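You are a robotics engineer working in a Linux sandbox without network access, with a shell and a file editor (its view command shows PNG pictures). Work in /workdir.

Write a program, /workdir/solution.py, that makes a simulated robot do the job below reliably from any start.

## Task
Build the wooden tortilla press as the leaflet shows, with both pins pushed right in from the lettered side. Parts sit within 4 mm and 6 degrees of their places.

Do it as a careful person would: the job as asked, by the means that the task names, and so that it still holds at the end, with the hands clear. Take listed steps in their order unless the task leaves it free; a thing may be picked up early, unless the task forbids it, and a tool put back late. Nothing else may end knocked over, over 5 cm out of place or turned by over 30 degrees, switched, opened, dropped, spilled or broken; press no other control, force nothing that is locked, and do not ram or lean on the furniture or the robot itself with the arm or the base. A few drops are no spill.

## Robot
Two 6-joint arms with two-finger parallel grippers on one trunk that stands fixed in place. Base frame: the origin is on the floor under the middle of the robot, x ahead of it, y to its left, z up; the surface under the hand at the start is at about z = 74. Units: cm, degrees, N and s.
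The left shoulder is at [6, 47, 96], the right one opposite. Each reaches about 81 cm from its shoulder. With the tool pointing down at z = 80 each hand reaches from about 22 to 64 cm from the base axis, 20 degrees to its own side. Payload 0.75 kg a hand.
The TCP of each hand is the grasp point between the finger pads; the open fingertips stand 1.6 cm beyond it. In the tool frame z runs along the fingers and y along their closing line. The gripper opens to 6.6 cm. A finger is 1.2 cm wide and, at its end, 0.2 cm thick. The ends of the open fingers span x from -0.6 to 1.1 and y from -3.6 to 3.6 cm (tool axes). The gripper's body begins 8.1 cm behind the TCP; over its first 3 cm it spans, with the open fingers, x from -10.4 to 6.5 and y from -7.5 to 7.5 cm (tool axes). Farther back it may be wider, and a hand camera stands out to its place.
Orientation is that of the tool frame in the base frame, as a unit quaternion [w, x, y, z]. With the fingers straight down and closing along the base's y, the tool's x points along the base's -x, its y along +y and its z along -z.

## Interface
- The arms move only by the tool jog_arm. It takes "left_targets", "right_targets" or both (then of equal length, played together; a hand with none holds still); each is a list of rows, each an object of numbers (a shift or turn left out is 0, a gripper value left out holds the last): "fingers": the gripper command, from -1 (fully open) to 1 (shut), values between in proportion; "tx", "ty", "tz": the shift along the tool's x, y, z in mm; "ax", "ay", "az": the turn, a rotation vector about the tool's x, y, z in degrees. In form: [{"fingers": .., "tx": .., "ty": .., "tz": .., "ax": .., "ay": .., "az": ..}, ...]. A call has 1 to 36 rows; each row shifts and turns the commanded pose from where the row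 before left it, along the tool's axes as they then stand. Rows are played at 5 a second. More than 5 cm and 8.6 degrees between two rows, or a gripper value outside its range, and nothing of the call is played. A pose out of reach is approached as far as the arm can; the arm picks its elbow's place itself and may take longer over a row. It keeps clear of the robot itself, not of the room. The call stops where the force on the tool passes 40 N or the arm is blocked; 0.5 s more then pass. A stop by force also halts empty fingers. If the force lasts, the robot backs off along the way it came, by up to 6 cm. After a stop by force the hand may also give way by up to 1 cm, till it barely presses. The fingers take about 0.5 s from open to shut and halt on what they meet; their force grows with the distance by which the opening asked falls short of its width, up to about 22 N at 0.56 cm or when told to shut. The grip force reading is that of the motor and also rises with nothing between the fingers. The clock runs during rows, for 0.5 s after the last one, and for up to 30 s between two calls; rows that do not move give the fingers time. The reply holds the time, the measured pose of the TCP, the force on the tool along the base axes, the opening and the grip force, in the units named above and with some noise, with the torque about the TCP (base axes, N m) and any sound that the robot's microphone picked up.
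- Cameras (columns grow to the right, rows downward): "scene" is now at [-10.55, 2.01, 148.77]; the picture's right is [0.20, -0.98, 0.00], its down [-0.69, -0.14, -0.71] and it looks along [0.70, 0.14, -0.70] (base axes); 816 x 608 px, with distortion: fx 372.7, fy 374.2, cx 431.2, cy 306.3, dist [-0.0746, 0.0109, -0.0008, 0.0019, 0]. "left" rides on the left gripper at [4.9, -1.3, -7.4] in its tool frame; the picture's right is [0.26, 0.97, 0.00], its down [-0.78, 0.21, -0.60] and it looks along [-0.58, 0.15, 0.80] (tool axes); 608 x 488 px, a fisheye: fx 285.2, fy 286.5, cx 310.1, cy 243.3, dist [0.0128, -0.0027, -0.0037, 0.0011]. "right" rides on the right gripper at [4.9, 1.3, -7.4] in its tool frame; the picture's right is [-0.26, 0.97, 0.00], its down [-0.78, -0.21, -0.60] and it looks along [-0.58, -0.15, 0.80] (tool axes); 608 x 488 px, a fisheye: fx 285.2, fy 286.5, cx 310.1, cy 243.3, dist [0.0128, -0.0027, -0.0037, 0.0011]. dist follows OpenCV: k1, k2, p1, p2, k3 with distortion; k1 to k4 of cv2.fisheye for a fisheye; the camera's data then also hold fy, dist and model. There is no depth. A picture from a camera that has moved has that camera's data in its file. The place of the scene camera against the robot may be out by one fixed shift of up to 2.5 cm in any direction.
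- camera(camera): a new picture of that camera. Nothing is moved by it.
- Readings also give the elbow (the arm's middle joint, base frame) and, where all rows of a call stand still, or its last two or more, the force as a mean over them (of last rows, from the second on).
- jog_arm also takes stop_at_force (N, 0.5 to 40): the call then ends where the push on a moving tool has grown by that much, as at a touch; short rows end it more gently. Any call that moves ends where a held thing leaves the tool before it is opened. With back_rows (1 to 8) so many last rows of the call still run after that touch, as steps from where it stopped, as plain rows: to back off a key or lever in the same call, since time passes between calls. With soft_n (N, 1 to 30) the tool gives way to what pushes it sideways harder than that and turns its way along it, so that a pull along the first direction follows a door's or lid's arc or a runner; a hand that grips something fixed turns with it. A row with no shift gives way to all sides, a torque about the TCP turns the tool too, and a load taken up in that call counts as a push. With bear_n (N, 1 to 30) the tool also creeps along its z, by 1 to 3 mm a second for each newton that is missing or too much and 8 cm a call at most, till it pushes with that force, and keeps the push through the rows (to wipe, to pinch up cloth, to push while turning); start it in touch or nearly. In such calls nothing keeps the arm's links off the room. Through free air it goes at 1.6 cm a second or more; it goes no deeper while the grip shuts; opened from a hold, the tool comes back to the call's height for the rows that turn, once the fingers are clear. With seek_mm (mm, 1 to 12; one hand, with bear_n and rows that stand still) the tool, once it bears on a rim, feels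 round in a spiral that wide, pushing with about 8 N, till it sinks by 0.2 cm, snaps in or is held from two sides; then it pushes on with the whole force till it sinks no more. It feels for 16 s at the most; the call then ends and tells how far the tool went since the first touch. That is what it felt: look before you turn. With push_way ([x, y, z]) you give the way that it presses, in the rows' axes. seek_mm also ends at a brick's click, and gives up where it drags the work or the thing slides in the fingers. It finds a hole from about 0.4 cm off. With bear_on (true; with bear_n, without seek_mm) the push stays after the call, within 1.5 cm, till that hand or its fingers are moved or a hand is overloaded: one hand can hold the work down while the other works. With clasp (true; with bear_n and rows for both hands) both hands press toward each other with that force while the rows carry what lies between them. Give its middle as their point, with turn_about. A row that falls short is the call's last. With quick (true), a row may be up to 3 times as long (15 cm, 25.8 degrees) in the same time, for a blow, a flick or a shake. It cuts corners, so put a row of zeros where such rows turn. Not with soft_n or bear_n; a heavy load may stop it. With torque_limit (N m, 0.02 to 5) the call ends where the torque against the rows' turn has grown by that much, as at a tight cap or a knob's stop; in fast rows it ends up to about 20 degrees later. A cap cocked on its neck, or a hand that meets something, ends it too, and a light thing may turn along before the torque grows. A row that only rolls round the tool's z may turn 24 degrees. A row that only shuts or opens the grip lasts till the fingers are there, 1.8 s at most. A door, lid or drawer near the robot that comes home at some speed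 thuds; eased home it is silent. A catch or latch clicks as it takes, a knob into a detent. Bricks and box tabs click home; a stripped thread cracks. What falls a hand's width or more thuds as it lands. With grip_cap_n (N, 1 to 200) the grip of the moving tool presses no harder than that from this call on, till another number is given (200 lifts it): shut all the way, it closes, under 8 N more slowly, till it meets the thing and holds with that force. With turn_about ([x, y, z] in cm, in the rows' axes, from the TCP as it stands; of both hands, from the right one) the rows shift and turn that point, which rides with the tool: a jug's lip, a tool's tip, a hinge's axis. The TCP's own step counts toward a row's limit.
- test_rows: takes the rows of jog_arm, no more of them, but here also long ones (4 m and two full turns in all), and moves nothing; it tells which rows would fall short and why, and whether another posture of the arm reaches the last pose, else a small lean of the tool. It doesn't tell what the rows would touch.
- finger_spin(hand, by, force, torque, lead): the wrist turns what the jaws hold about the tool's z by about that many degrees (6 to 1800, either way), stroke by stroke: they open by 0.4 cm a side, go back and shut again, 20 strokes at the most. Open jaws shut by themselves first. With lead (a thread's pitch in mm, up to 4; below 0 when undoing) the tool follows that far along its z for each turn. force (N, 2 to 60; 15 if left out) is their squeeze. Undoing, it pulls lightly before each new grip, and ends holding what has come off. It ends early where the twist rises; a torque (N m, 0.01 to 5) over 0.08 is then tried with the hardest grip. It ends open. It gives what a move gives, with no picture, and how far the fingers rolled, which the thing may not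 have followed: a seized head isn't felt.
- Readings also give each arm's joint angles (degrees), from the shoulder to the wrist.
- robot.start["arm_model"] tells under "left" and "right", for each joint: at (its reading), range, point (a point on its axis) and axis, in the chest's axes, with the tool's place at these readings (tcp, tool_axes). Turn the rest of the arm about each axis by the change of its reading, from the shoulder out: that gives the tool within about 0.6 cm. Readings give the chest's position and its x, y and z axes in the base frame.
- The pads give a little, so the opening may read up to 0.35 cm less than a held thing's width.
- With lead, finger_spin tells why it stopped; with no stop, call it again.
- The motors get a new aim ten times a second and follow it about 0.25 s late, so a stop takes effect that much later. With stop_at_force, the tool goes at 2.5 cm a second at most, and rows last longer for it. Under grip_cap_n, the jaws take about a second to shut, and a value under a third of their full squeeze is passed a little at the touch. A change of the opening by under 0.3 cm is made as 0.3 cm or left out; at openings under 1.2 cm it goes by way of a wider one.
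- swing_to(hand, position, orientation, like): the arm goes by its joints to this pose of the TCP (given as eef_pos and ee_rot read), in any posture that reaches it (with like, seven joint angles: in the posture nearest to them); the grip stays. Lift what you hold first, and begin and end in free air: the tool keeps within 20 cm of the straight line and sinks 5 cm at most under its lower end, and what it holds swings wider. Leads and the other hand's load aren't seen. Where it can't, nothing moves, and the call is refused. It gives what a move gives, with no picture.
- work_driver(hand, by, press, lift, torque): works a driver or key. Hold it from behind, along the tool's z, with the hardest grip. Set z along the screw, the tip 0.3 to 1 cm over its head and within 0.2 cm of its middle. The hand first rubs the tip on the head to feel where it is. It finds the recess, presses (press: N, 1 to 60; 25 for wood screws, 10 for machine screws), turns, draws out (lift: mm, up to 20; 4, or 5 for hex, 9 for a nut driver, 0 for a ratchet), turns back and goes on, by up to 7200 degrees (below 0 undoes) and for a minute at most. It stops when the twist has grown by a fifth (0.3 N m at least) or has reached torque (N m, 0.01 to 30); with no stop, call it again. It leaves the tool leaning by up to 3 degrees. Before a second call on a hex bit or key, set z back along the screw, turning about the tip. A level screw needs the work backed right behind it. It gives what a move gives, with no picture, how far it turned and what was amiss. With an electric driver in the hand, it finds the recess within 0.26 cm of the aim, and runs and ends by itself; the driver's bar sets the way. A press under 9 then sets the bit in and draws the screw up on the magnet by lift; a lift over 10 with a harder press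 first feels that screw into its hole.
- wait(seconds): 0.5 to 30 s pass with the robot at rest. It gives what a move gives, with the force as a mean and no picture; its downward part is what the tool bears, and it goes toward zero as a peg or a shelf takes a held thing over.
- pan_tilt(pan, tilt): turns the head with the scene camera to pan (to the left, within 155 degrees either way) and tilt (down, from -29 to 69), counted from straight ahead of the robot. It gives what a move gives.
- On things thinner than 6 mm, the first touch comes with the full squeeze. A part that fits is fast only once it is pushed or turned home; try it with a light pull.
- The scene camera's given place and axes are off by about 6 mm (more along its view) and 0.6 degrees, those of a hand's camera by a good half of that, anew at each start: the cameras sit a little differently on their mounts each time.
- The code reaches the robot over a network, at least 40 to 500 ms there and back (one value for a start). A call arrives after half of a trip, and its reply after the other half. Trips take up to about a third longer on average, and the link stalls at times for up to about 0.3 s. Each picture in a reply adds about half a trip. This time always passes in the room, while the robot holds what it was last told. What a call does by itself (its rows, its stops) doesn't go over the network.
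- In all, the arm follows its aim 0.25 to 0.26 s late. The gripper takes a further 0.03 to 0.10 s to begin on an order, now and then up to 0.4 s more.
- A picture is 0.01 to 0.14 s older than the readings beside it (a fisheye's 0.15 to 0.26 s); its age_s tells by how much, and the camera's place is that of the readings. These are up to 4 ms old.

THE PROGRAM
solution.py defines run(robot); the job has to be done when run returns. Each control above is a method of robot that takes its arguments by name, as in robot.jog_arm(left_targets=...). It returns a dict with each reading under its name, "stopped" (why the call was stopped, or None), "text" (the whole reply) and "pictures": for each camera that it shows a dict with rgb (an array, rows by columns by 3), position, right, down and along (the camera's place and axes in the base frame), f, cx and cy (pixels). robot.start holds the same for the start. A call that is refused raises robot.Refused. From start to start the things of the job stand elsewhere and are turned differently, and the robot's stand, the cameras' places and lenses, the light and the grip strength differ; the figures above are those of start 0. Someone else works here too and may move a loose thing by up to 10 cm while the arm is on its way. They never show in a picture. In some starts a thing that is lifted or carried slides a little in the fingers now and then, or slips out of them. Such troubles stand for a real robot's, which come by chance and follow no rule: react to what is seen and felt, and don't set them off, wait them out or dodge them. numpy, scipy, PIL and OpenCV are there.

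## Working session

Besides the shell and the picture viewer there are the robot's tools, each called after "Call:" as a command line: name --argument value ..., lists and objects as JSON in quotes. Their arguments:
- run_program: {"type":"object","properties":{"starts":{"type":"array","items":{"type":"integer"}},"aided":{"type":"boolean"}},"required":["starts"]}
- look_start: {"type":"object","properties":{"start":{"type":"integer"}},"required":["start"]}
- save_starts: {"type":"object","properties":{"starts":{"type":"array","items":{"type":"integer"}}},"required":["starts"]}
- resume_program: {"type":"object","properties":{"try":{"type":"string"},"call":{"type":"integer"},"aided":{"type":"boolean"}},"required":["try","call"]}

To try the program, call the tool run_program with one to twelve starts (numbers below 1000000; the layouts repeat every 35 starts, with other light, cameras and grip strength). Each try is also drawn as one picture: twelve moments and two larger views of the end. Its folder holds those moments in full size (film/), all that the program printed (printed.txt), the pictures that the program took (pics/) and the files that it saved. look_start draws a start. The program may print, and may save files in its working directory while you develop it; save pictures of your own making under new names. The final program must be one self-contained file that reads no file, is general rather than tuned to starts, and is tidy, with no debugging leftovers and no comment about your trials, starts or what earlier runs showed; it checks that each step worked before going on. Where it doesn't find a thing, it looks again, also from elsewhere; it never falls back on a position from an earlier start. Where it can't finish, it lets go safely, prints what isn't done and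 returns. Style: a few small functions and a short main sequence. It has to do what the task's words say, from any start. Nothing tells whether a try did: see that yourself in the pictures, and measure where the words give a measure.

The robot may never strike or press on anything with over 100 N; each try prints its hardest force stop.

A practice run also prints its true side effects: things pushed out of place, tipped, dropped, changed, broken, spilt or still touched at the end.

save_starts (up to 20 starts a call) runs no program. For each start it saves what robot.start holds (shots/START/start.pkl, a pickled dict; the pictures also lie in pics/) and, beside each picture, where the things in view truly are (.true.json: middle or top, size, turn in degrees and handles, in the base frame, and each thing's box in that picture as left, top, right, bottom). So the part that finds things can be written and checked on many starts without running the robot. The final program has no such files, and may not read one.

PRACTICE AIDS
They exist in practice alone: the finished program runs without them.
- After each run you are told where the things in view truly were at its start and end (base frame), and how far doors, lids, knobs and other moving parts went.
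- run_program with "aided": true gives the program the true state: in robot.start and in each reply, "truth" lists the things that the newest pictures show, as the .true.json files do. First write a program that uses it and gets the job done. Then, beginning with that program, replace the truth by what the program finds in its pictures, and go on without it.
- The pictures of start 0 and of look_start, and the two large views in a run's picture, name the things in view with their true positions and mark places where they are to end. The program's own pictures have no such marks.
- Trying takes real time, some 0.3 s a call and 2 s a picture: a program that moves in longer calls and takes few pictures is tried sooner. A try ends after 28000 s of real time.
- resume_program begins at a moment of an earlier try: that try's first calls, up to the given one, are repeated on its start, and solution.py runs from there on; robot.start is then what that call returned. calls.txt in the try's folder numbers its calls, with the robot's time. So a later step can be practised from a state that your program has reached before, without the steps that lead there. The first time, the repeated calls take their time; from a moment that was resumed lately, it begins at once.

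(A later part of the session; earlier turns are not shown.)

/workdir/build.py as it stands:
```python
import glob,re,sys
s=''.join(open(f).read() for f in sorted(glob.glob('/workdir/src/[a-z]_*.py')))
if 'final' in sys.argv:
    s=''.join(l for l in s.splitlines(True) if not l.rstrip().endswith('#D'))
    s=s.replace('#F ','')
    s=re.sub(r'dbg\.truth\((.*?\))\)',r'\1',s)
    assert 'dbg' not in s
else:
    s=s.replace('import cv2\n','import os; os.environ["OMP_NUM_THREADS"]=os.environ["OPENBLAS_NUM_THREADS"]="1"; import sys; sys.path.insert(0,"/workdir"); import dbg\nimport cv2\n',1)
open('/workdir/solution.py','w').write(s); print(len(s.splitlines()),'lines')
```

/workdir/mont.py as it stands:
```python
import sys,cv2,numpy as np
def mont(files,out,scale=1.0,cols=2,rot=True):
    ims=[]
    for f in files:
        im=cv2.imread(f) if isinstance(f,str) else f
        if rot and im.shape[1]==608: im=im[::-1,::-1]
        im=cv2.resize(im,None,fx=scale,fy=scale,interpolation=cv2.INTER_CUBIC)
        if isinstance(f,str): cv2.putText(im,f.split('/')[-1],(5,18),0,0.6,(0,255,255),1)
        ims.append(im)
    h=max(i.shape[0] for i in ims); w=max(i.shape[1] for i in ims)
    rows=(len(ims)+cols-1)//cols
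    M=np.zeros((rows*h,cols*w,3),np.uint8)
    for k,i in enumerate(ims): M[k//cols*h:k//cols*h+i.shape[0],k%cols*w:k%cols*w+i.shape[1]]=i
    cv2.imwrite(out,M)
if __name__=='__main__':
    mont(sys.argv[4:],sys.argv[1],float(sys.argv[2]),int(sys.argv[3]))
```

View /workdir/tmp/a.png

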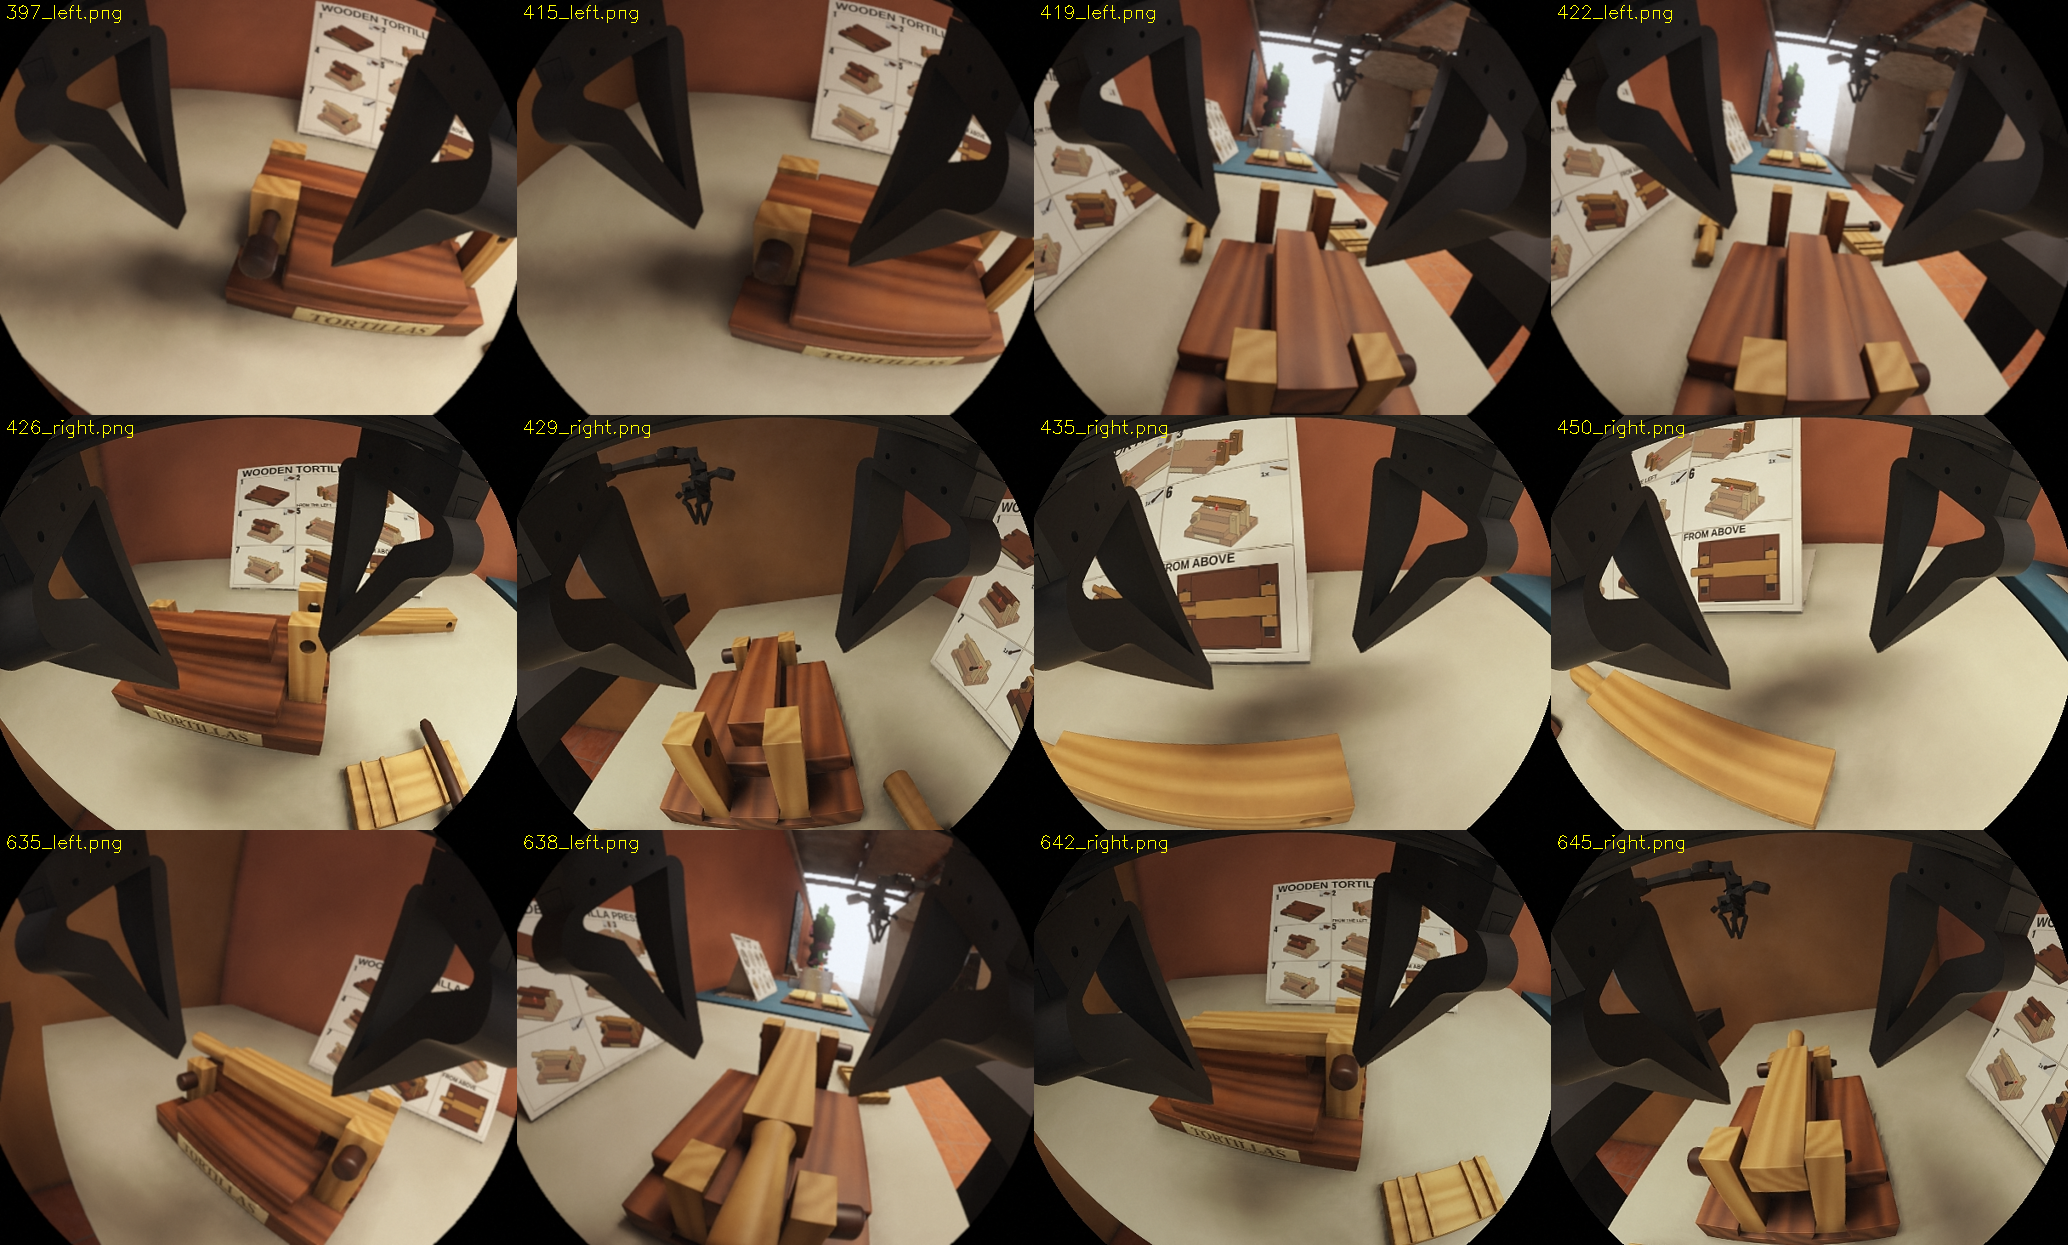

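```bash
cd /workdir && python3 build.py final && md5sum solution.py tmp/final_046.py && ls runs/047_start249 && grep -v "pic " runs/047_start249/log.txt | cut -c1-210 | head -90
```

```text
1900 lines
b184ba867c833462b0b4615933517b63  solution.py
b184ba867c833462b0b4615933517b63  tmp/final_046.py
calls.txt
d
film
film.png
log.txt
pics
printed.txt
solution.py
   0.0 left mount 0.94 [-0.4  -0.23  0.01 -1.34 -0.61 -0.45]
   0.0 right mount 0.94 [-0.03  0.    0.5   1.59  0.37  0.42]
   8.7 CHECKPOINT
   8.7   find base 0.95 next 0.37 at [40.2 21.3 75.4] up 1.0 yaw -91 err [1.26 2.01 0.   0.32]
   8.7   find leaflet 0.70 next 0.37 at [76.7 22.4 87.3] up 1.0 yaw 3 err None
   8.7   find pin rest 0.82 next 0.47 at [35.2 -9.5 74.8] up 1.0 yaw -67 err None
   8.7   find plate 0.93 next 0.76 at [47.8 51.3 76.6] up 1.0 yaw 45 err [ 0.19  1.22 -0.    0.57]
   8.7   find lever 0.93 next 0.71 at [61.5 -9.8 75.3] up 1.0 yaw -88 err [ 0.45  2.19 -0.   -1.16]
   8.7   find tall post 0.94 next 0.92 at [60.3  6.6 79.1] up 1.0 yaw -87 err [0.51 1.82 0.05 3.91]
   8.7       rival tall post 0.81 own 0.94
   8.7   find short post 0.89 next 0.85 at [29.9 47.7 77.6] up 1.0 yaw -95 err [0.33 1.46 0.05 0.14]
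   8.7       rival short post 0.62 own 0.90
   8.7   find pin 0.90 next 0.50 at [33.7 -6.9 76.2] up 1.0 yaw 24 err [ 0.73  1.64 -0.    0.67]
   8.7   find tall post 0.91 next 0.72 at [ 34.8 -23.1  79. ] up 1.0 yaw -1 err [ 0.76  1.64  0.05 -0.36]
   8.7       rival tall post 0.80 own 0.92
   8.7   find short post 0.92 next 0.79 at [61.8 23.6 77.6] up 1.0 yaw 20 err [ 0.21  1.78  0.05 -0.69]
   8.7       rival short post 0.79 own 0.93
   8.7   find pin 0.88 next 0.50 at [ 36.3 -12.7  76.2] up 1.0 yaw 24 err [ 0.76  1.7  -0.    0.72]
   8.7 vantage left [ 30.87  22.02  85.22  -0.   -35.    -0.  ]
  22.2   label -1 -0.13 0.52
  22.2       rival short post 0.70 own 0.79
  22.2 vantage left [ 35.13  26.18  85.63  -3.14  -7.58 -44.93]
  28.7       rival tall post 0.65 own 0.86
  28.7 vantage left [  45.08   27.84   83.47  -24.03  -13.87 -118.11]
  34.6       rival tall post 0.57 own 0.65
  39.9 vantage right [ 33.98  13.39  84.57  13.74 -33.16  43.56]
  47.3       rival short post 0.77 own 0.91
  47.3 vantage right [ 33.66  12.66  84.57  13.74 -33.16  43.56]
  50.0       rival short post 0.74 own 0.86
  50.0 vantage right [ 35.68  11.52  84.57  18.3  -31.7   58.05]
  60.0 CHECKPOINT
  60.0   label -1 0.03 0.47
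  60.0       rival tall post 0.81 own 0.94
  60.0       rival short post 0.63 own 0.90
  60.0       rival tall post 0.80 own 0.92
  60.0       rival short post 0.80 own 0.92
  60.0 plan base here 19.55 best 4.69
  60.0   onward 7.37
  60.0 drag base left [-10.2   0.    3.2   0.   -0.    0. ] [38.95 19.72 89.31] [  40.95   11.72 -105.69] 14
  85.9     reach 0.11
  87.9     reach 0.04
  89.0 gripped base 3.75 3.90
  95.8     lag left [ 0.17  0.35  0.12 -0.12  0.21 -2.82] F [ 4.8 -7.6 -8.3] q [-56.  45.  89.  -3.  46. -86.]
  95.8   slip [-0.05 -0.13  0.22 -0.91  0.21  0.23] [ 0.01  0.98  0.   -0.   -0.    3.32]
 105.5     lag left [ 0.59  0.33 -0.15 -0.12  0.68 -2.35] F [ 5.9 -4.3 -8.4] q [-46.  35. 108.  -4.  37. -16.]
 105.5   slip [-0.05 -0.12  0.28 -0.13 -0.03  0.34] [-0.19  1.09 -0.   -0.    0.    3.35]
 115.2     lag left [ 0.48  0.34 -0.15  0.42  0.56 -1.61] F [-6.   4.8 -1.8] q [-34.  41.  94.  -1.  45.  56.]
 115.2   slip [-0.04 -0.14  0.32  0.32  0.    0.22] [-0.5   0.58 -0.   -0.    0.01  2.02]
 120.5     lag left [ 0.47  0.06  0.38  0.14  0.3  -1.84] F [-5.2  4.4 -0.8] q [-34.  47.  82.  -1.  52.  70.]
 120.5   slip [-0.04 -0.13  0.31  0.74 -0.25  0.25] [-0.54  0.34 -0.    0.    0.01  2.47]
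 124.0   slip [-0.05 -0.13  0.29  0.7  -0.19  0.21] [-0.47  0.09 -0.   -0.    0.02  1.56]
 130.7 TROUBLE the base is not where it was
 136.6 CHECKPOINT
 136.6       rival tall post 0.81 own 0.94
 136.6       rival short post 0.63 own 0.90
 136.6       rival tall post 0.80 own 0.91
 136.6       rival short post 0.80 own 0.93
 136.6   find base 0.87 next 0.37 at [40.8 11.9 75.4] up 1.0 yaw 74 err [0.09 0.33 0.   0.09]
 136.6 plan base here 4.91 best 4.66
 136.6 choose short post 1 0.06 left [29.72 46.71 74.  ] [ 0.4   0.    6.23  0.   -5.    0.  ] [-9.4   3.15  7.43  0.   -5.    0.  ]
 151.3       rival short post 0.46 own 0.71
 153.8       rival short post 0.44 own 0.67
 156.3     reach 0.18
 158.5     reach 0.14
 159.7 gripped short post 2.14 2.20
 166.7     true sh -14.93 3.10 4.90 (e -0.07 -0.10 -0.11) y0 t1
 166.7     at [-5.2  -0.17 -0.11] [-0.4  0.  -0.1] base [  40.74   11.87 -105.84] F [ 1. -2.  2.]
 168.1     reach 0.17
 169.1     reach 0.11
 170.0     reach 0.05
 170.0     true sh -14.23 3.20 5.00 (e 0.00 -0.08 -0.13) y0 t0
 170.0     at [-4.44 -0.04 -0.03] [-0.2  0.2 -0.1] base [  40.74   11.89 -105.9 ] F [ 8. -3. -5.]
 172.1     true sh -12.46 3.19 5.00 (e -0.03 -0.04 -0.09) y0 t0
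 172.1     at [-2.69  0.01  0.01] [ 0.2  0.1 -0.3] base [  40.74   11.89 -105.88] F [-8.  4.  0.]
 173.7     true sh -11.51 3.15 4.90 (e -0.09 -0.01 -0.05) y0 t0
 173.7     at [-1.81 -0.01 -0.05] [ 0.   0.1 -0.2] base [  40.72   11.89 -105.9 ] F [-7.  3.  1.]
 175.3     true sh -10.57 3.11 4.90 (e -0.10 0.03 -0.04) y0 t0
 175.3     at [-0.87 -0.   -0.04] [ 0.2  0.1 -0.2] base [  40.72   11.9  -105.81] F [-8.  5.  1.]
 176.9     true sh -9.74 3.14 4.90 (e -0.04 0.01 -0.07) y0 t0
 176.9     at [ 0.02  0.01 -0.07] [ 0.3 -0.1 -0.1] base [  40.72   11.9  -105.84] F [-8.  5.  1.]
 178.1     true sh -9.77 3.23 4.90 (e -0.01 -0.02 -0.09) y0 t0
 178.1     at [ 0.03  0.07 -0.09] [ 0.3 -0.1 -0.1] base [  40.73   11.88 -105.81] F [-9.  6.  2.]
 182.8 SEATED short post 1 [ 0.03  0.06 -0.01] [ 0.2 -0.  -0.9] base [  40.76   11.91 -105.85]
 182.8     true sh -9.77 3.23 4.80 (e -0.01 -0.04 0.04) y0 t0
 187.7 CHECKPOINT
 187.7   label -1 1.18 0.43
 187.7       rival tall post 0.81 own 0.94
 187.7       rival tall post 0.80 own 0.91
 187.7       rival short post 0.80 own 0.93
 187.7 choose short post 2 0.30 left [61.55 22.24 74.  ] [  0.38   0.     6.34   0.   -20.     0.  ] [ -9.42  -3.15   7.54   0.   -20.     0.  ]
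```

```bash
cd /workdir && grep "pic " runs/047_start249/log.txt | cut -c1-150 | awk '$1<200' | head -130; tail -4 runs/047_start249/log.txt | cut -c1-250
```

```text
   8.7       pic 0 base 0.91 n 517 e [ 0.13 -0.34  0.51 -0.2   0.62  0.33] sd [0.04 0.09 0.13 0.23 0.27 0.17]
   8.7       pic 0 leaflet 0.87 n 188 e [-0.43  0.06  0.56 -0.48 -0.17 -1.42] sd [0.13 0.06 0.08 0.22 0.22 0.4 ]
   8.7       pic 0 pin rest 0.81 n 159 e [ 0.12  0.15 -0.33  0.25  0.23 -0.22] sd [0.07 0.1  0.18 0.22 0.22 0.47]
   8.7       pic 0 plate 0.88 n 399 e [ 0.27 -0.03 -0.28 -0.33  0.22 -0.08] sd [0.1  0.02 0.09 0.17 0.16 0.16]
   8.7       pic 0 lever 0.88 n 273 e [ 0.03  0.24 -0.26  0.07  0.28  0.35] sd [0.04 0.11 0.11 0.19 0.16 0.27]
   8.7       pic 0 tall post 0.93 n 155 e [ 0.04  0.02 -0.01  0.05  0.02 -2.26] sd [0.05 0.11 0.08 0.19 0.16 2.41]
   8.7       pic 0 short post 0.87 n 176 e [-0.04  0.03 -0.05  0.08  0.    0.06] sd [0.09 0.07 0.11 0.17 0.16 1.  ]
   8.7       pic 0 pin 0.93 n 120 e [-0.   -0.01 -0.02  0.02  0.01  0.04] sd [0.08 0.06 0.14 0.16 0.18 0.42]
   8.7       pic 0 tall post 0.89 n 209 e [ 0.01 -0.01 -0.   -0.06 -0.02 -0.19] sd [0.11 0.04 0.14 0.15 0.17 0.88]
   8.7       pic 0 short post 0.90 n 155 e [-0.01  0.02 -0.   -0.02 -0.02  0.78] sd [0.1  0.03 0.06 0.15 0.17 1.31]
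   8.7       pic 0 pin 0.93 n 115 e [-0.02 -0.02 -0.03  0.02  0.    0.07] sd [0.08 0.06 0.13 0.16 0.17 0.46]
  22.2       pic 1 base 0.91 n 427 e [ 1.13 -1.21 -0.53 -2.11 -0.68 -0.15] sd [0.01 0.01 0.01 0.07 0.09 0.09]
  22.2       pic 1 plate 0.76 n 308 e [ 0.29  0.11 -0.13 -0.25  0.13  0.35] sd [0.07 0.02 0.03 0.11 0.11 0.16]
  22.2       pic 1 plate 0.77 n 308 e [ 0.37  0.13 -0.15 -0.25  0.12  0.45] sd [0.08 0.02 0.03 0.11 0.11 0.17]
  22.2       pic 1 short post 0.89 n 176 e [ 0.05 -0.2   0.01 -0.01 -0.03 -0.3 ] sd [0.11 0.04 0.03 0.12 0.13 0.66]
  28.7       pic 2 base 0.85 n 318 e [ 0.03 -0.21 -0.03 -0.7   0.    0.13] sd [0.01 0.02 0.03 0.19 0.09 0.06]
  28.7       pic 2 lever 0.85 n 284 e [0.37 0.24 0.1  0.2  0.01 0.75] sd [0.1  0.07 0.04 0.19 0.1  0.2 ]
  28.7       pic 2 tall post 0.91 n 209 e [ 0.05  0.09  0.   -0.01 -0.01 -0.77] sd [0.06 0.08 0.03 0.16 0.12 0.81]
  34.6       pic 3 base 0.82 n 429 e [-0.16  0.07 -0.16  0.44 -0.03 -0.07] sd [0.01 0.01 0.01 0.11 0.05 0.05]
  34.6       pic 3 pin 0.86 n 90 e [ 0.04  0.19 -0.05  0.11  0.11  0.31] sd [0.1  0.1  0.04 0.14 0.15 0.47]
  34.6       pic 3 tall post 0.89 n 159 e [ 0.02 -0.03  0.09 -0.1  -0.03 -2.95] sd [0.03 0.15 0.04 0.12 0.16 0.78]
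  34.6       pic 3 pin 0.92 n 91 e [-0.11 -0.04 -0.03  0.03 -0.02  0.77] sd [0.09 0.1  0.03 0.13 0.15 0.5 ]
  47.3       pic 4 base 0.88 n 391 e [ 0.55 -0.87  0.57  1.43 -0.56  3.96] sd [0.01 0.01 0.01 0.1  0.07 0.06]
  47.3       pic 4 short post 0.91 n 117 e [ 0.06  0.17 -0.01 -0.02  0.01  0.17] sd [0.13 0.03 0.04 0.15 0.16 0.69]
  50.0       pic 5 base 0.91 n 389 e [ 0.03  0.05  0.04  0.13  0.06 -0.02] sd [0.01 0.01 0.02 0.09 0.07 0.06]
  50.0       pic 5 short post 0.88 n 117 e [ 0.04 -0.05 -0.   -0.05  0.01  0.32] sd [0.12 0.03 0.04 0.14 0.15 0.67]
  53.6       pic 6 base 0.85 n 375 e [ 0.01  0.1  -0.03  0.33  0.   -0.04] sd [0.01 0.01 0.02 0.12 0.07 0.06]
  53.6       pic 6 plate 0.86 n 328 e [-0.22  0.19 -0.09 -0.07  0.07  0.21] sd [0.11 0.04 0.03 0.15 0.11 0.2 ]
  60.0       pic 7 base 0.91 n 517 e [-0.08  0.03  0.05 -0.25  0.13  0.09] sd [0.03 0.06 0.09 0.15 0.14 0.12]
  60.0       pic 7 pin rest 0.91 n 124 e [ 0.06 -0.01 -0.08  0.04  0.04  0.  ] sd [0.05 0.07 0.11 0.16 0.15 0.41]
  60.0       pic 7 plate 0.89 n 399 e [-0.01 -0.21 -0.18 -0.06  0.16 -0.19] sd [0.08 0.02 0.08 0.14 0.13 0.15]
  60.0       pic 7 lever 0.88 n 273 e [-0.13  0.13 -0.1   0.04  0.12 -0.39] sd [0.04 0.09 0.09 0.15 0.13 0.23]
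  60.0       pic 7 tall post 0.93 n 155 e [-0.04  0.02  0.01  0.02 -0.    0.12] sd [0.04 0.09 0.08 0.15 0.13 0.86]
  60.0       pic 7 short post 0.87 n 176 e [-0.07  0.01 -0.01  0.03  0.   -0.06] sd [0.07 0.06 0.09 0.14 0.13 0.74]
  60.0       pic 7 pin 0.93 n 120 e [-0.07 -0.13 -0.01  0.01  0.02 -0.26] sd [0.07 0.04 0.1  0.14 0.15 0.35]
  60.0       pic 7 tall post 0.89 n 209 e [ 0.01 -0.01 -0.   -0.05 -0.01  1.39] sd [0.08 0.04 0.11 0.13 0.14 0.62]
  60.0       pic 7 short post 0.91 n 154 e [-0.02  0.14 -0.01 -0.02 -0.01  0.09] sd [0.09 0.03 0.07 0.13 0.15 0.66]
  60.0       pic 7 pin 0.93 n 115 e [ 0.07 -0.04 -0.01  0.01  0.   -0.47] sd [0.07 0.05 0.1  0.14 0.15 0.37]
  81.8       pic 8 base 0.84 n 410 e [ 0.01  0.07  0.07  0.1  -0.08 -0.22] sd [0.01 0.01 0.01 0.12 0.06 0.04]
  83.7       pic 9 base 0.83 n 392 e [-0.01  0.03 -0.    0.01 -0.06  0.07] sd [0.01 0.01 0.01 0.1  0.05 0.04]
  95.8       pic 10 base 0.84 n 288 e [-0.04  0.12  0.09 -0.22 -0.12  0.23] sd [0.01 0.01 0.01 0.11 0.05 0.04]
 105.5       pic 11 base 0.78 n 287 e [-0.05  0.18  0.2  -0.1   0.86  0.34] sd [0.01 0.01 0.01 0.11 0.05 0.04]
 105.5       pic 11 base 0.78 n 287 e [-0.05  0.18  0.2  -0.11  0.87  0.33] sd [0.01 0.01 0.01 0.11 0.05 0.04]
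 115.2       pic 12 base 0.74 n 290 e [-0.04  0.2   0.36 -0.19  1.48  0.22] sd [0.01 0.01 0.01 0.11 0.05 0.04]
 115.2       pic 12 base 0.74 n 290 e [-0.04  0.2   0.36 -0.19  1.48  0.22] sd [0.01 0.01 0.01 0.11 0.05 0.04]
 120.5       pic 13 base 0.72 n 287 e [-0.06  0.22  0.33  0.08  1.39  0.25] sd [0.01 0.01 0.01 0.1  0.05 0.04]
 120.5       pic 13 base 0.73 n 287 e [-0.06  0.22  0.33  0.08  1.39  0.24] sd [0.01 0.01 0.01 0.1  0.05 0.04]
 124.0       pic 14 base 0.71 n 284 e [-0.06  0.21  0.21 -0.08  1.08  0.21] sd [0.01 0.01 0.01 0.1  0.05 0.04]
 124.0       pic 14 base 0.71 n 284 e [-0.06  0.21  0.21 -0.06  1.08  0.21] sd [0.01 0.01 0.01 0.1  0.05 0.04]
 130.7       pic 15 base 0.63 n 373 e [-0.02 -0.11 -0.33  0.14 -1.42  0.22] sd [0.01 0.01 0.01 0.12 0.06 0.04]
 130.7       pic 15 base 0.63 n 373 e [-0.02 -0.11 -0.33  0.14 -1.42  0.22] sd [0.01 0.01 0.01 0.12 0.06 0.04]
 136.6       pic 16 pin rest 0.91 n 125 e [ 0.03  0.03 -0.07  0.02  0.02 -0.03] sd [0.05 0.07 0.13 0.15 0.14 0.39]
 136.6       pic 16 plate 0.90 n 399 e [ 0.14 -0.   -0.13 -0.02  0.09 -0.03] sd [0.1  0.02 0.09 0.14 0.13 0.15]
 136.6       pic 16 lever 0.88 n 273 e [ 0.02  0.11 -0.05  0.04  0.05 -0.2 ] sd [0.04 0.1  0.1  0.15 0.13 0.23]
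 136.6       pic 16 tall post 0.94 n 155 e [-0.01  0.04  0.02  0.01 -0.01  0.14] sd [0.04 0.1  0.09 0.15 0.13 0.89]
 136.6       pic 16 short post 0.87 n 176 e [-0.08  0.    0.    0.02 -0.01  0.01] sd [0.07 0.06 0.09 0.14 0.13 0.65]
 136.6       pic 16 pin 0.94 n 120 e [-0.02 -0.02 -0.01  0.    0.01 -0.1 ] sd [0.07 0.04 0.1  0.14 0.14 0.33]
 136.6       pic 16 tall post 0.89 n 209 e [ 0.   -0.03  0.01 -0.05  0.01  0.59] sd [0.08 0.04 0.11 0.12 0.14 0.57]
 136.6       pic 16 short post 0.91 n 154 e [ 0.03  0.02  0.   -0.03 -0.01  0.01] sd [0.1  0.03 0.08 0.13 0.15 0.67]
 136.6       pic 16 pin 0.93 n 115 e [ 0.   -0.02 -0.01  0.    0.01 -0.13] sd [0.07 0.05 0.1  0.13 0.14 0.36]
 136.6       pic 16 base 0.88 n 586 e [ 0.02 -0.07  0.11  0.04  0.1   0.01] sd [0.03 0.04 0.07 0.12 0.12 0.11]
 151.3       pic 17 short post 0.88 n 141 e [ 0.28 -0.29 -0.21  0.15 -0.05  0.42] sd [0.02 0.01 0.05 0.12 0.15 0.33]
 153.8       pic 18 short post 0.90 n 141 e [ 0.01 -0.01 -0.07  0.1   0.04 -0.02] sd [0.02 0.01 0.03 0.1  0.13 0.26]
 161.8       pic 19 short post 0.87 n 137 e [-0.01 -0.03  0.   -0.05 -0.57 -0.01] sd [0.02 0.01 0.02 0.1  0.15 0.24]
 166.7       pic 20 base 0.83 n 165 e [-0.27  0.08 -0.04  0.06 -0.22 -0.1 ] sd [0.02 0.01 0.02 0.16 0.1  0.09]
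 166.7       pic 20 short post 0.91 n 137 e [-0.01 -0.01 -0.01 -0.15  0.05 -0.11] sd [0.02 0.01 0.02 0.1  0.14 0.19]
 170.0       pic 21 base 0.82 n 210 e [ 0.    0.01  0.01  0.03 -0.16 -0.08] sd [0.02 0.01 0.02 0.14 0.09 0.07]
 170.0       pic 21 short post 0.90 n 137 e [ 0.   -0.   -0.02 -0.18  0.08 -0.08] sd [0.02 0.01 0.02 0.1  0.14 0.19]
 172.1       pic 22 base 0.83 n 246 e [ 0.02 -0.01 -0.   -0.01 -0.17  0.02] sd [0.01 0.01 0.02 0.14 0.08 0.06]
 172.1       pic 22 short post 0.88 n 125 e [-0.01  0.01  0.02  0.13 -0.01 -0.06] sd [0.02 0.01 0.02 0.11 0.14 0.2 ]
 173.7       pic 23 base 0.83 n 260 e [ 0.01 -0.02 -0.04  0.1  -0.01 -0.03] sd [0.01 0.01 0.02 0.14 0.08 0.06]
 173.7       pic 23 short post 0.85 n 122 e [-0.01  0.01  0.01  0.15 -0.03  0.04] sd [0.02 0.01 0.02 0.12 0.14 0.21]
 175.3       pic 24 base 0.85 n 271 e [-0.01  0.01 -0.01  0.11  0.02  0.12] sd [0.01 0.01 0.02 0.14 0.08 0.06]
 175.3       pic 24 short post 0.86 n 118 e [-0.02 -0.   -0.    0.04  0.15  0.02] sd [0.02 0.02 0.02 0.13 0.15 0.22]
 176.9       pic 25 base 0.86 n 310 e [-0.01 -0.   -0.01 -0.   -0.01 -0.04] sd [0.01 0.01 0.01 0.12 0.08 0.05]
 176.9       pic 25 short post 0.86 n 90 e [ 0.05  0.01 -0.01  0.06 -0.32 -0.05] sd [0.04 0.02 0.02 0.16 0.27 0.23]
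 178.1       pic 26 base 0.84 n 312 e [ 0.03  0.02  0.   -0.03 -0.08  0.04] sd [0.01 0.01 0.01 0.12 0.08 0.05]
 178.1       pic 26 short post 0.87 n 90 e [ 0.    0.01 -0.    0.09 -0.03 -0.01] sd [0.04 0.02 0.02 0.16 0.27 0.23]
 182.8       pic 27 base 0.87 n 342 e [-0.01  0.01  0.02 -0.01 -0.11 -0.01] sd [0.01 0.01 0.02 0.15 0.08 0.05]
 182.8       pic 27 short post 0.80 n 90 e [ 0.03  0.07 -0.03  0.2  -0.04 -0.94] sd [0.05 0.03 0.04 0.26 0.35 0.43]
 187.7       pic 28 base 0.87 n 534 e [ 0.11 -0.1   0.15  0.05  0.14  0.11] sd [0.03 0.05 0.08 0.13 0.13 0.12]
 187.7       pic 28 pin rest 0.90 n 125 e [-0.02 -0.01 -0.05  0.01  0.02  0.01] sd [0.04 0.06 0.09 0.14 0.14 0.39]
 187.7       pic 28 plate 0.90 n 399 e [ 0.05 -0.02 -0.14 -0.03  0.12 -0.03] sd [0.08 0.02 0.08 0.13 0.12 0.15]
 187.7       pic 28 lever 0.89 n 273 e [-0.    0.05 -0.06  0.03  0.05 -0.05] sd [0.04 0.08 0.08 0.14 0.13 0.23]
 187.7       pic 28 tall post 0.94 n 155 e [-0.01  0.01  0.01  0.01 -0.01  0.13] sd [0.03 0.09 0.07 0.14 0.13 0.91]
 187.7       pic 28 pin 0.94 n 120 e [ 0.01  0.   -0.01  0.    0.02 -0.02] sd [0.06 0.04 0.09 0.13 0.14 0.33]
 187.7       pic 28 tall post 0.89 n 209 e [-0.    0.    0.   -0.06  0.01  0.34] sd [0.07 0.03 0.09 0.12 0.14 0.55]
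 187.7       pic 28 short post 0.92 n 154 e [ 0.    0.01 -0.   -0.02 -0.01  0.05] sd [0.09 0.03 0.07 0.13 0.14 0.68]
 187.7       pic 28 pin 0.93 n 115 e [ 0.01  0.   -0.01  0.    0.01 -0.08] sd [0.07 0.05 0.08 0.13 0.14 0.35]
 195.2       pic 29 short post 0.71 n 142 e [ 0.08  0.12 -0.14  0.42 -0.05  0.89] sd [0.02 0.01 0.04 0.12 0.17 0.34]
 195.2       pic 29 short post 0.72 n 142 e [ 0.08  0.12 -0.14  0.41 -0.03  1.09] sd [0.03 0.01 0.04 0.12 0.17 0.37]
 195.2       pic 29 short post 0.72 n 142 e [ 0.07  0.12 -0.13  0.42 -0.05  1.17] sd [0.02 0.01 0.04 0.12 0.17 0.37]
 198.5       pic 30 short post 0.78 n 137 e [ 0.02  0.04 -0.04  0.22  0.13  0.2 ] sd [0.02 0.01 0.03 0.1  0.14 0.27]
 198.5       pic 30 short post 0.78 n 137 e [ 0.02  0.04 -0.04  0.22  0.13  0.26] sd [0.02 0.01 0.03 0.1  0.14 0.3 ]
 198.5       pic 30 short post 0.78 n 137 e [ 0.02  0.04 -0.04  0.22  0.12  0.29] sd [0.02 0.01 0.03 0.1  0.14 0.3 ]
1012.6       pic 222 pin rest 0.91 n 159 e [ 0.04  0.02 -0.01  0.04 -0.02 -0.02] sd [0.05 0.06 0.12 0.19 0.18 0.34]
1012.6 left offsets [-0.78  0.29 -0.26  2.56  0.9  -1.9 ] [0.06 0.06 0.1  0.04 0.07 0.31] bias [ 0.26 -0.03 -0.1   0.1  -0.04  0.26  0.01  0.01 -0.29 -0.06  0.18 -0.02]
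1012.6 right offsets [-0.16  0.62 -0.62 -0.06  1.22  4.58] [0.04 0.11 0.16 0.06 0.08 0.31] bias [ 0.1   0.15  0.55 -0.02  0.13  0.07 -0.11 -0.35 -0.48 -0.11  0.25 -0.22]
1012.6 real s 1018.97
```

```bash
cd /workdir && cat t82.py; cat ed.py; ls src; ls shots | tr '\n' ' '; python3 build.py >/dev/null && cp solution.py tmp/devsol.py && python3 build.py final; P=runs/046_start249/pics; python3 mont.py tmp/a.png 0.75 4 $P/012_left.png $P/016_left.png $P/020_left.png $P/026_right.png $P/029_right.png $P/033_right.png $P/042_left.png $P/052_left.png $P/056_left.png $P/060_left.png $P/065_left.png $P/069_left.png $P/077_left.png $P/089_left.png $P/115_left.png $P/122_left.png
```

```text
# replays the first survey and bearings of a try from its pictures
import sys,pickle,json,glob,os,cv2,numpy as np
import solution as S, dbg
run=sys.argv[1]; n=run.split('start')[-1]; dbg.S=S; dbg.SAVE=True
st=pickle.load(open(f'shots/{n}/start.pkl','rb'))
def pic(f):
    d=json.load(open(f[:-4]+'.json')); d['rgb']=cv2.imread(f)[...,::-1].copy(); return d
files=sorted(glob.glob(f'/workdir/runs/{run}/pics/*.png'))
for c in('left','right','scene'): st['pictures'][c]=pic(f'/workdir/runs/{run}/pics/000_{c}.png')
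files=[f for f in files if '000_' not in f]
os.makedirs('tmp/rp/d',exist_ok=True); os.chdir('tmp/rp'); open('log.txt','w')
class R:
    start=st; cur=None
    def camera(s,camera): return dict(pictures={camera:s.cur})
    def pan_tilt(s,**k): pass
r=R(); w=S.World(r)
nom={a.name:np.linalg.inv(S.forward(a.side,a.q))@S.Picture(st['pictures'][a.name]).pose for a in w.arms}
for a in w.arms: a.q=S.backward(a.side,S.pose((30,55*a.side,105))@S.DOWN)
for f in files[:int(sys.argv[2])]:
    c=f[:-4].split('_')[-1]; r.cur=pic(f); dbg.log('FILE',f[-14:])
    if c=='scene':
        S.take_stock(w.look(0),0.8); continue
    a=w.arms[c=='right']; a.other().q=S.backward(-a.side,S.pose((30,-55*a.side,105))@S.DOWN)
    a.q=S.backward(a.side,S.Picture(r.cur,a.table_colour).pose@np.linalg.inv(nom[c])); w.belief.fade(a.slack,a.SLACK,0.3)
    v=a.look()
    try: S.see(v,w.base)
    except S.Trouble as e: dbg.log('TROUBLE',e); pickle.dump((v.picture.data,w.belief.x,w.belief.P),open('bad.pkl','wb')); continue
    for t in w.known():
        if t.kind not in('base','leaflet') and v.edges_seen(t).mean()>0.7: S.check(v,t)
dbg.flush()
def sub(f,a,b):
    f='/workdir/src/'+f; s=open(f).read(); assert s.count(a)==1,(f,s.count(a),a); open(f,'w').write(s.replace(a,b))
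def cut(f,a,b,new):
    f='/workdir/src/'+f; s=open(f).read(); i=s.index(a); j=s.index(b,i+1) if b else len(s); open(f,'w').write(s[:i]+new+s[j:])
A,B,C,D,E,F,G='a_geom.py b_vision.py c_world.py d_arm.py e_survey.py f_plan.py g_job.py'.split()
a_geom.py
b_vision.py
c_world.py
d_arm.py
e_survey.py
f_plan.py
g_job.py
0 1 10 11 12 13 14 15 16 17 18 19 2 20 21 217 219 22 222 223 224 225 226 227 228 229 23 230 231 232 233 24 25 26 27 28 29 3 30 31 32 33 34 4 5 6 7 8 9 1900 lines
```

Call:
save_starts --starts '[249]'

```text
shots/249: start.pkl, pics/000_scene.true.json, pics/000_right.true.json, pics/000_left.true.json
```

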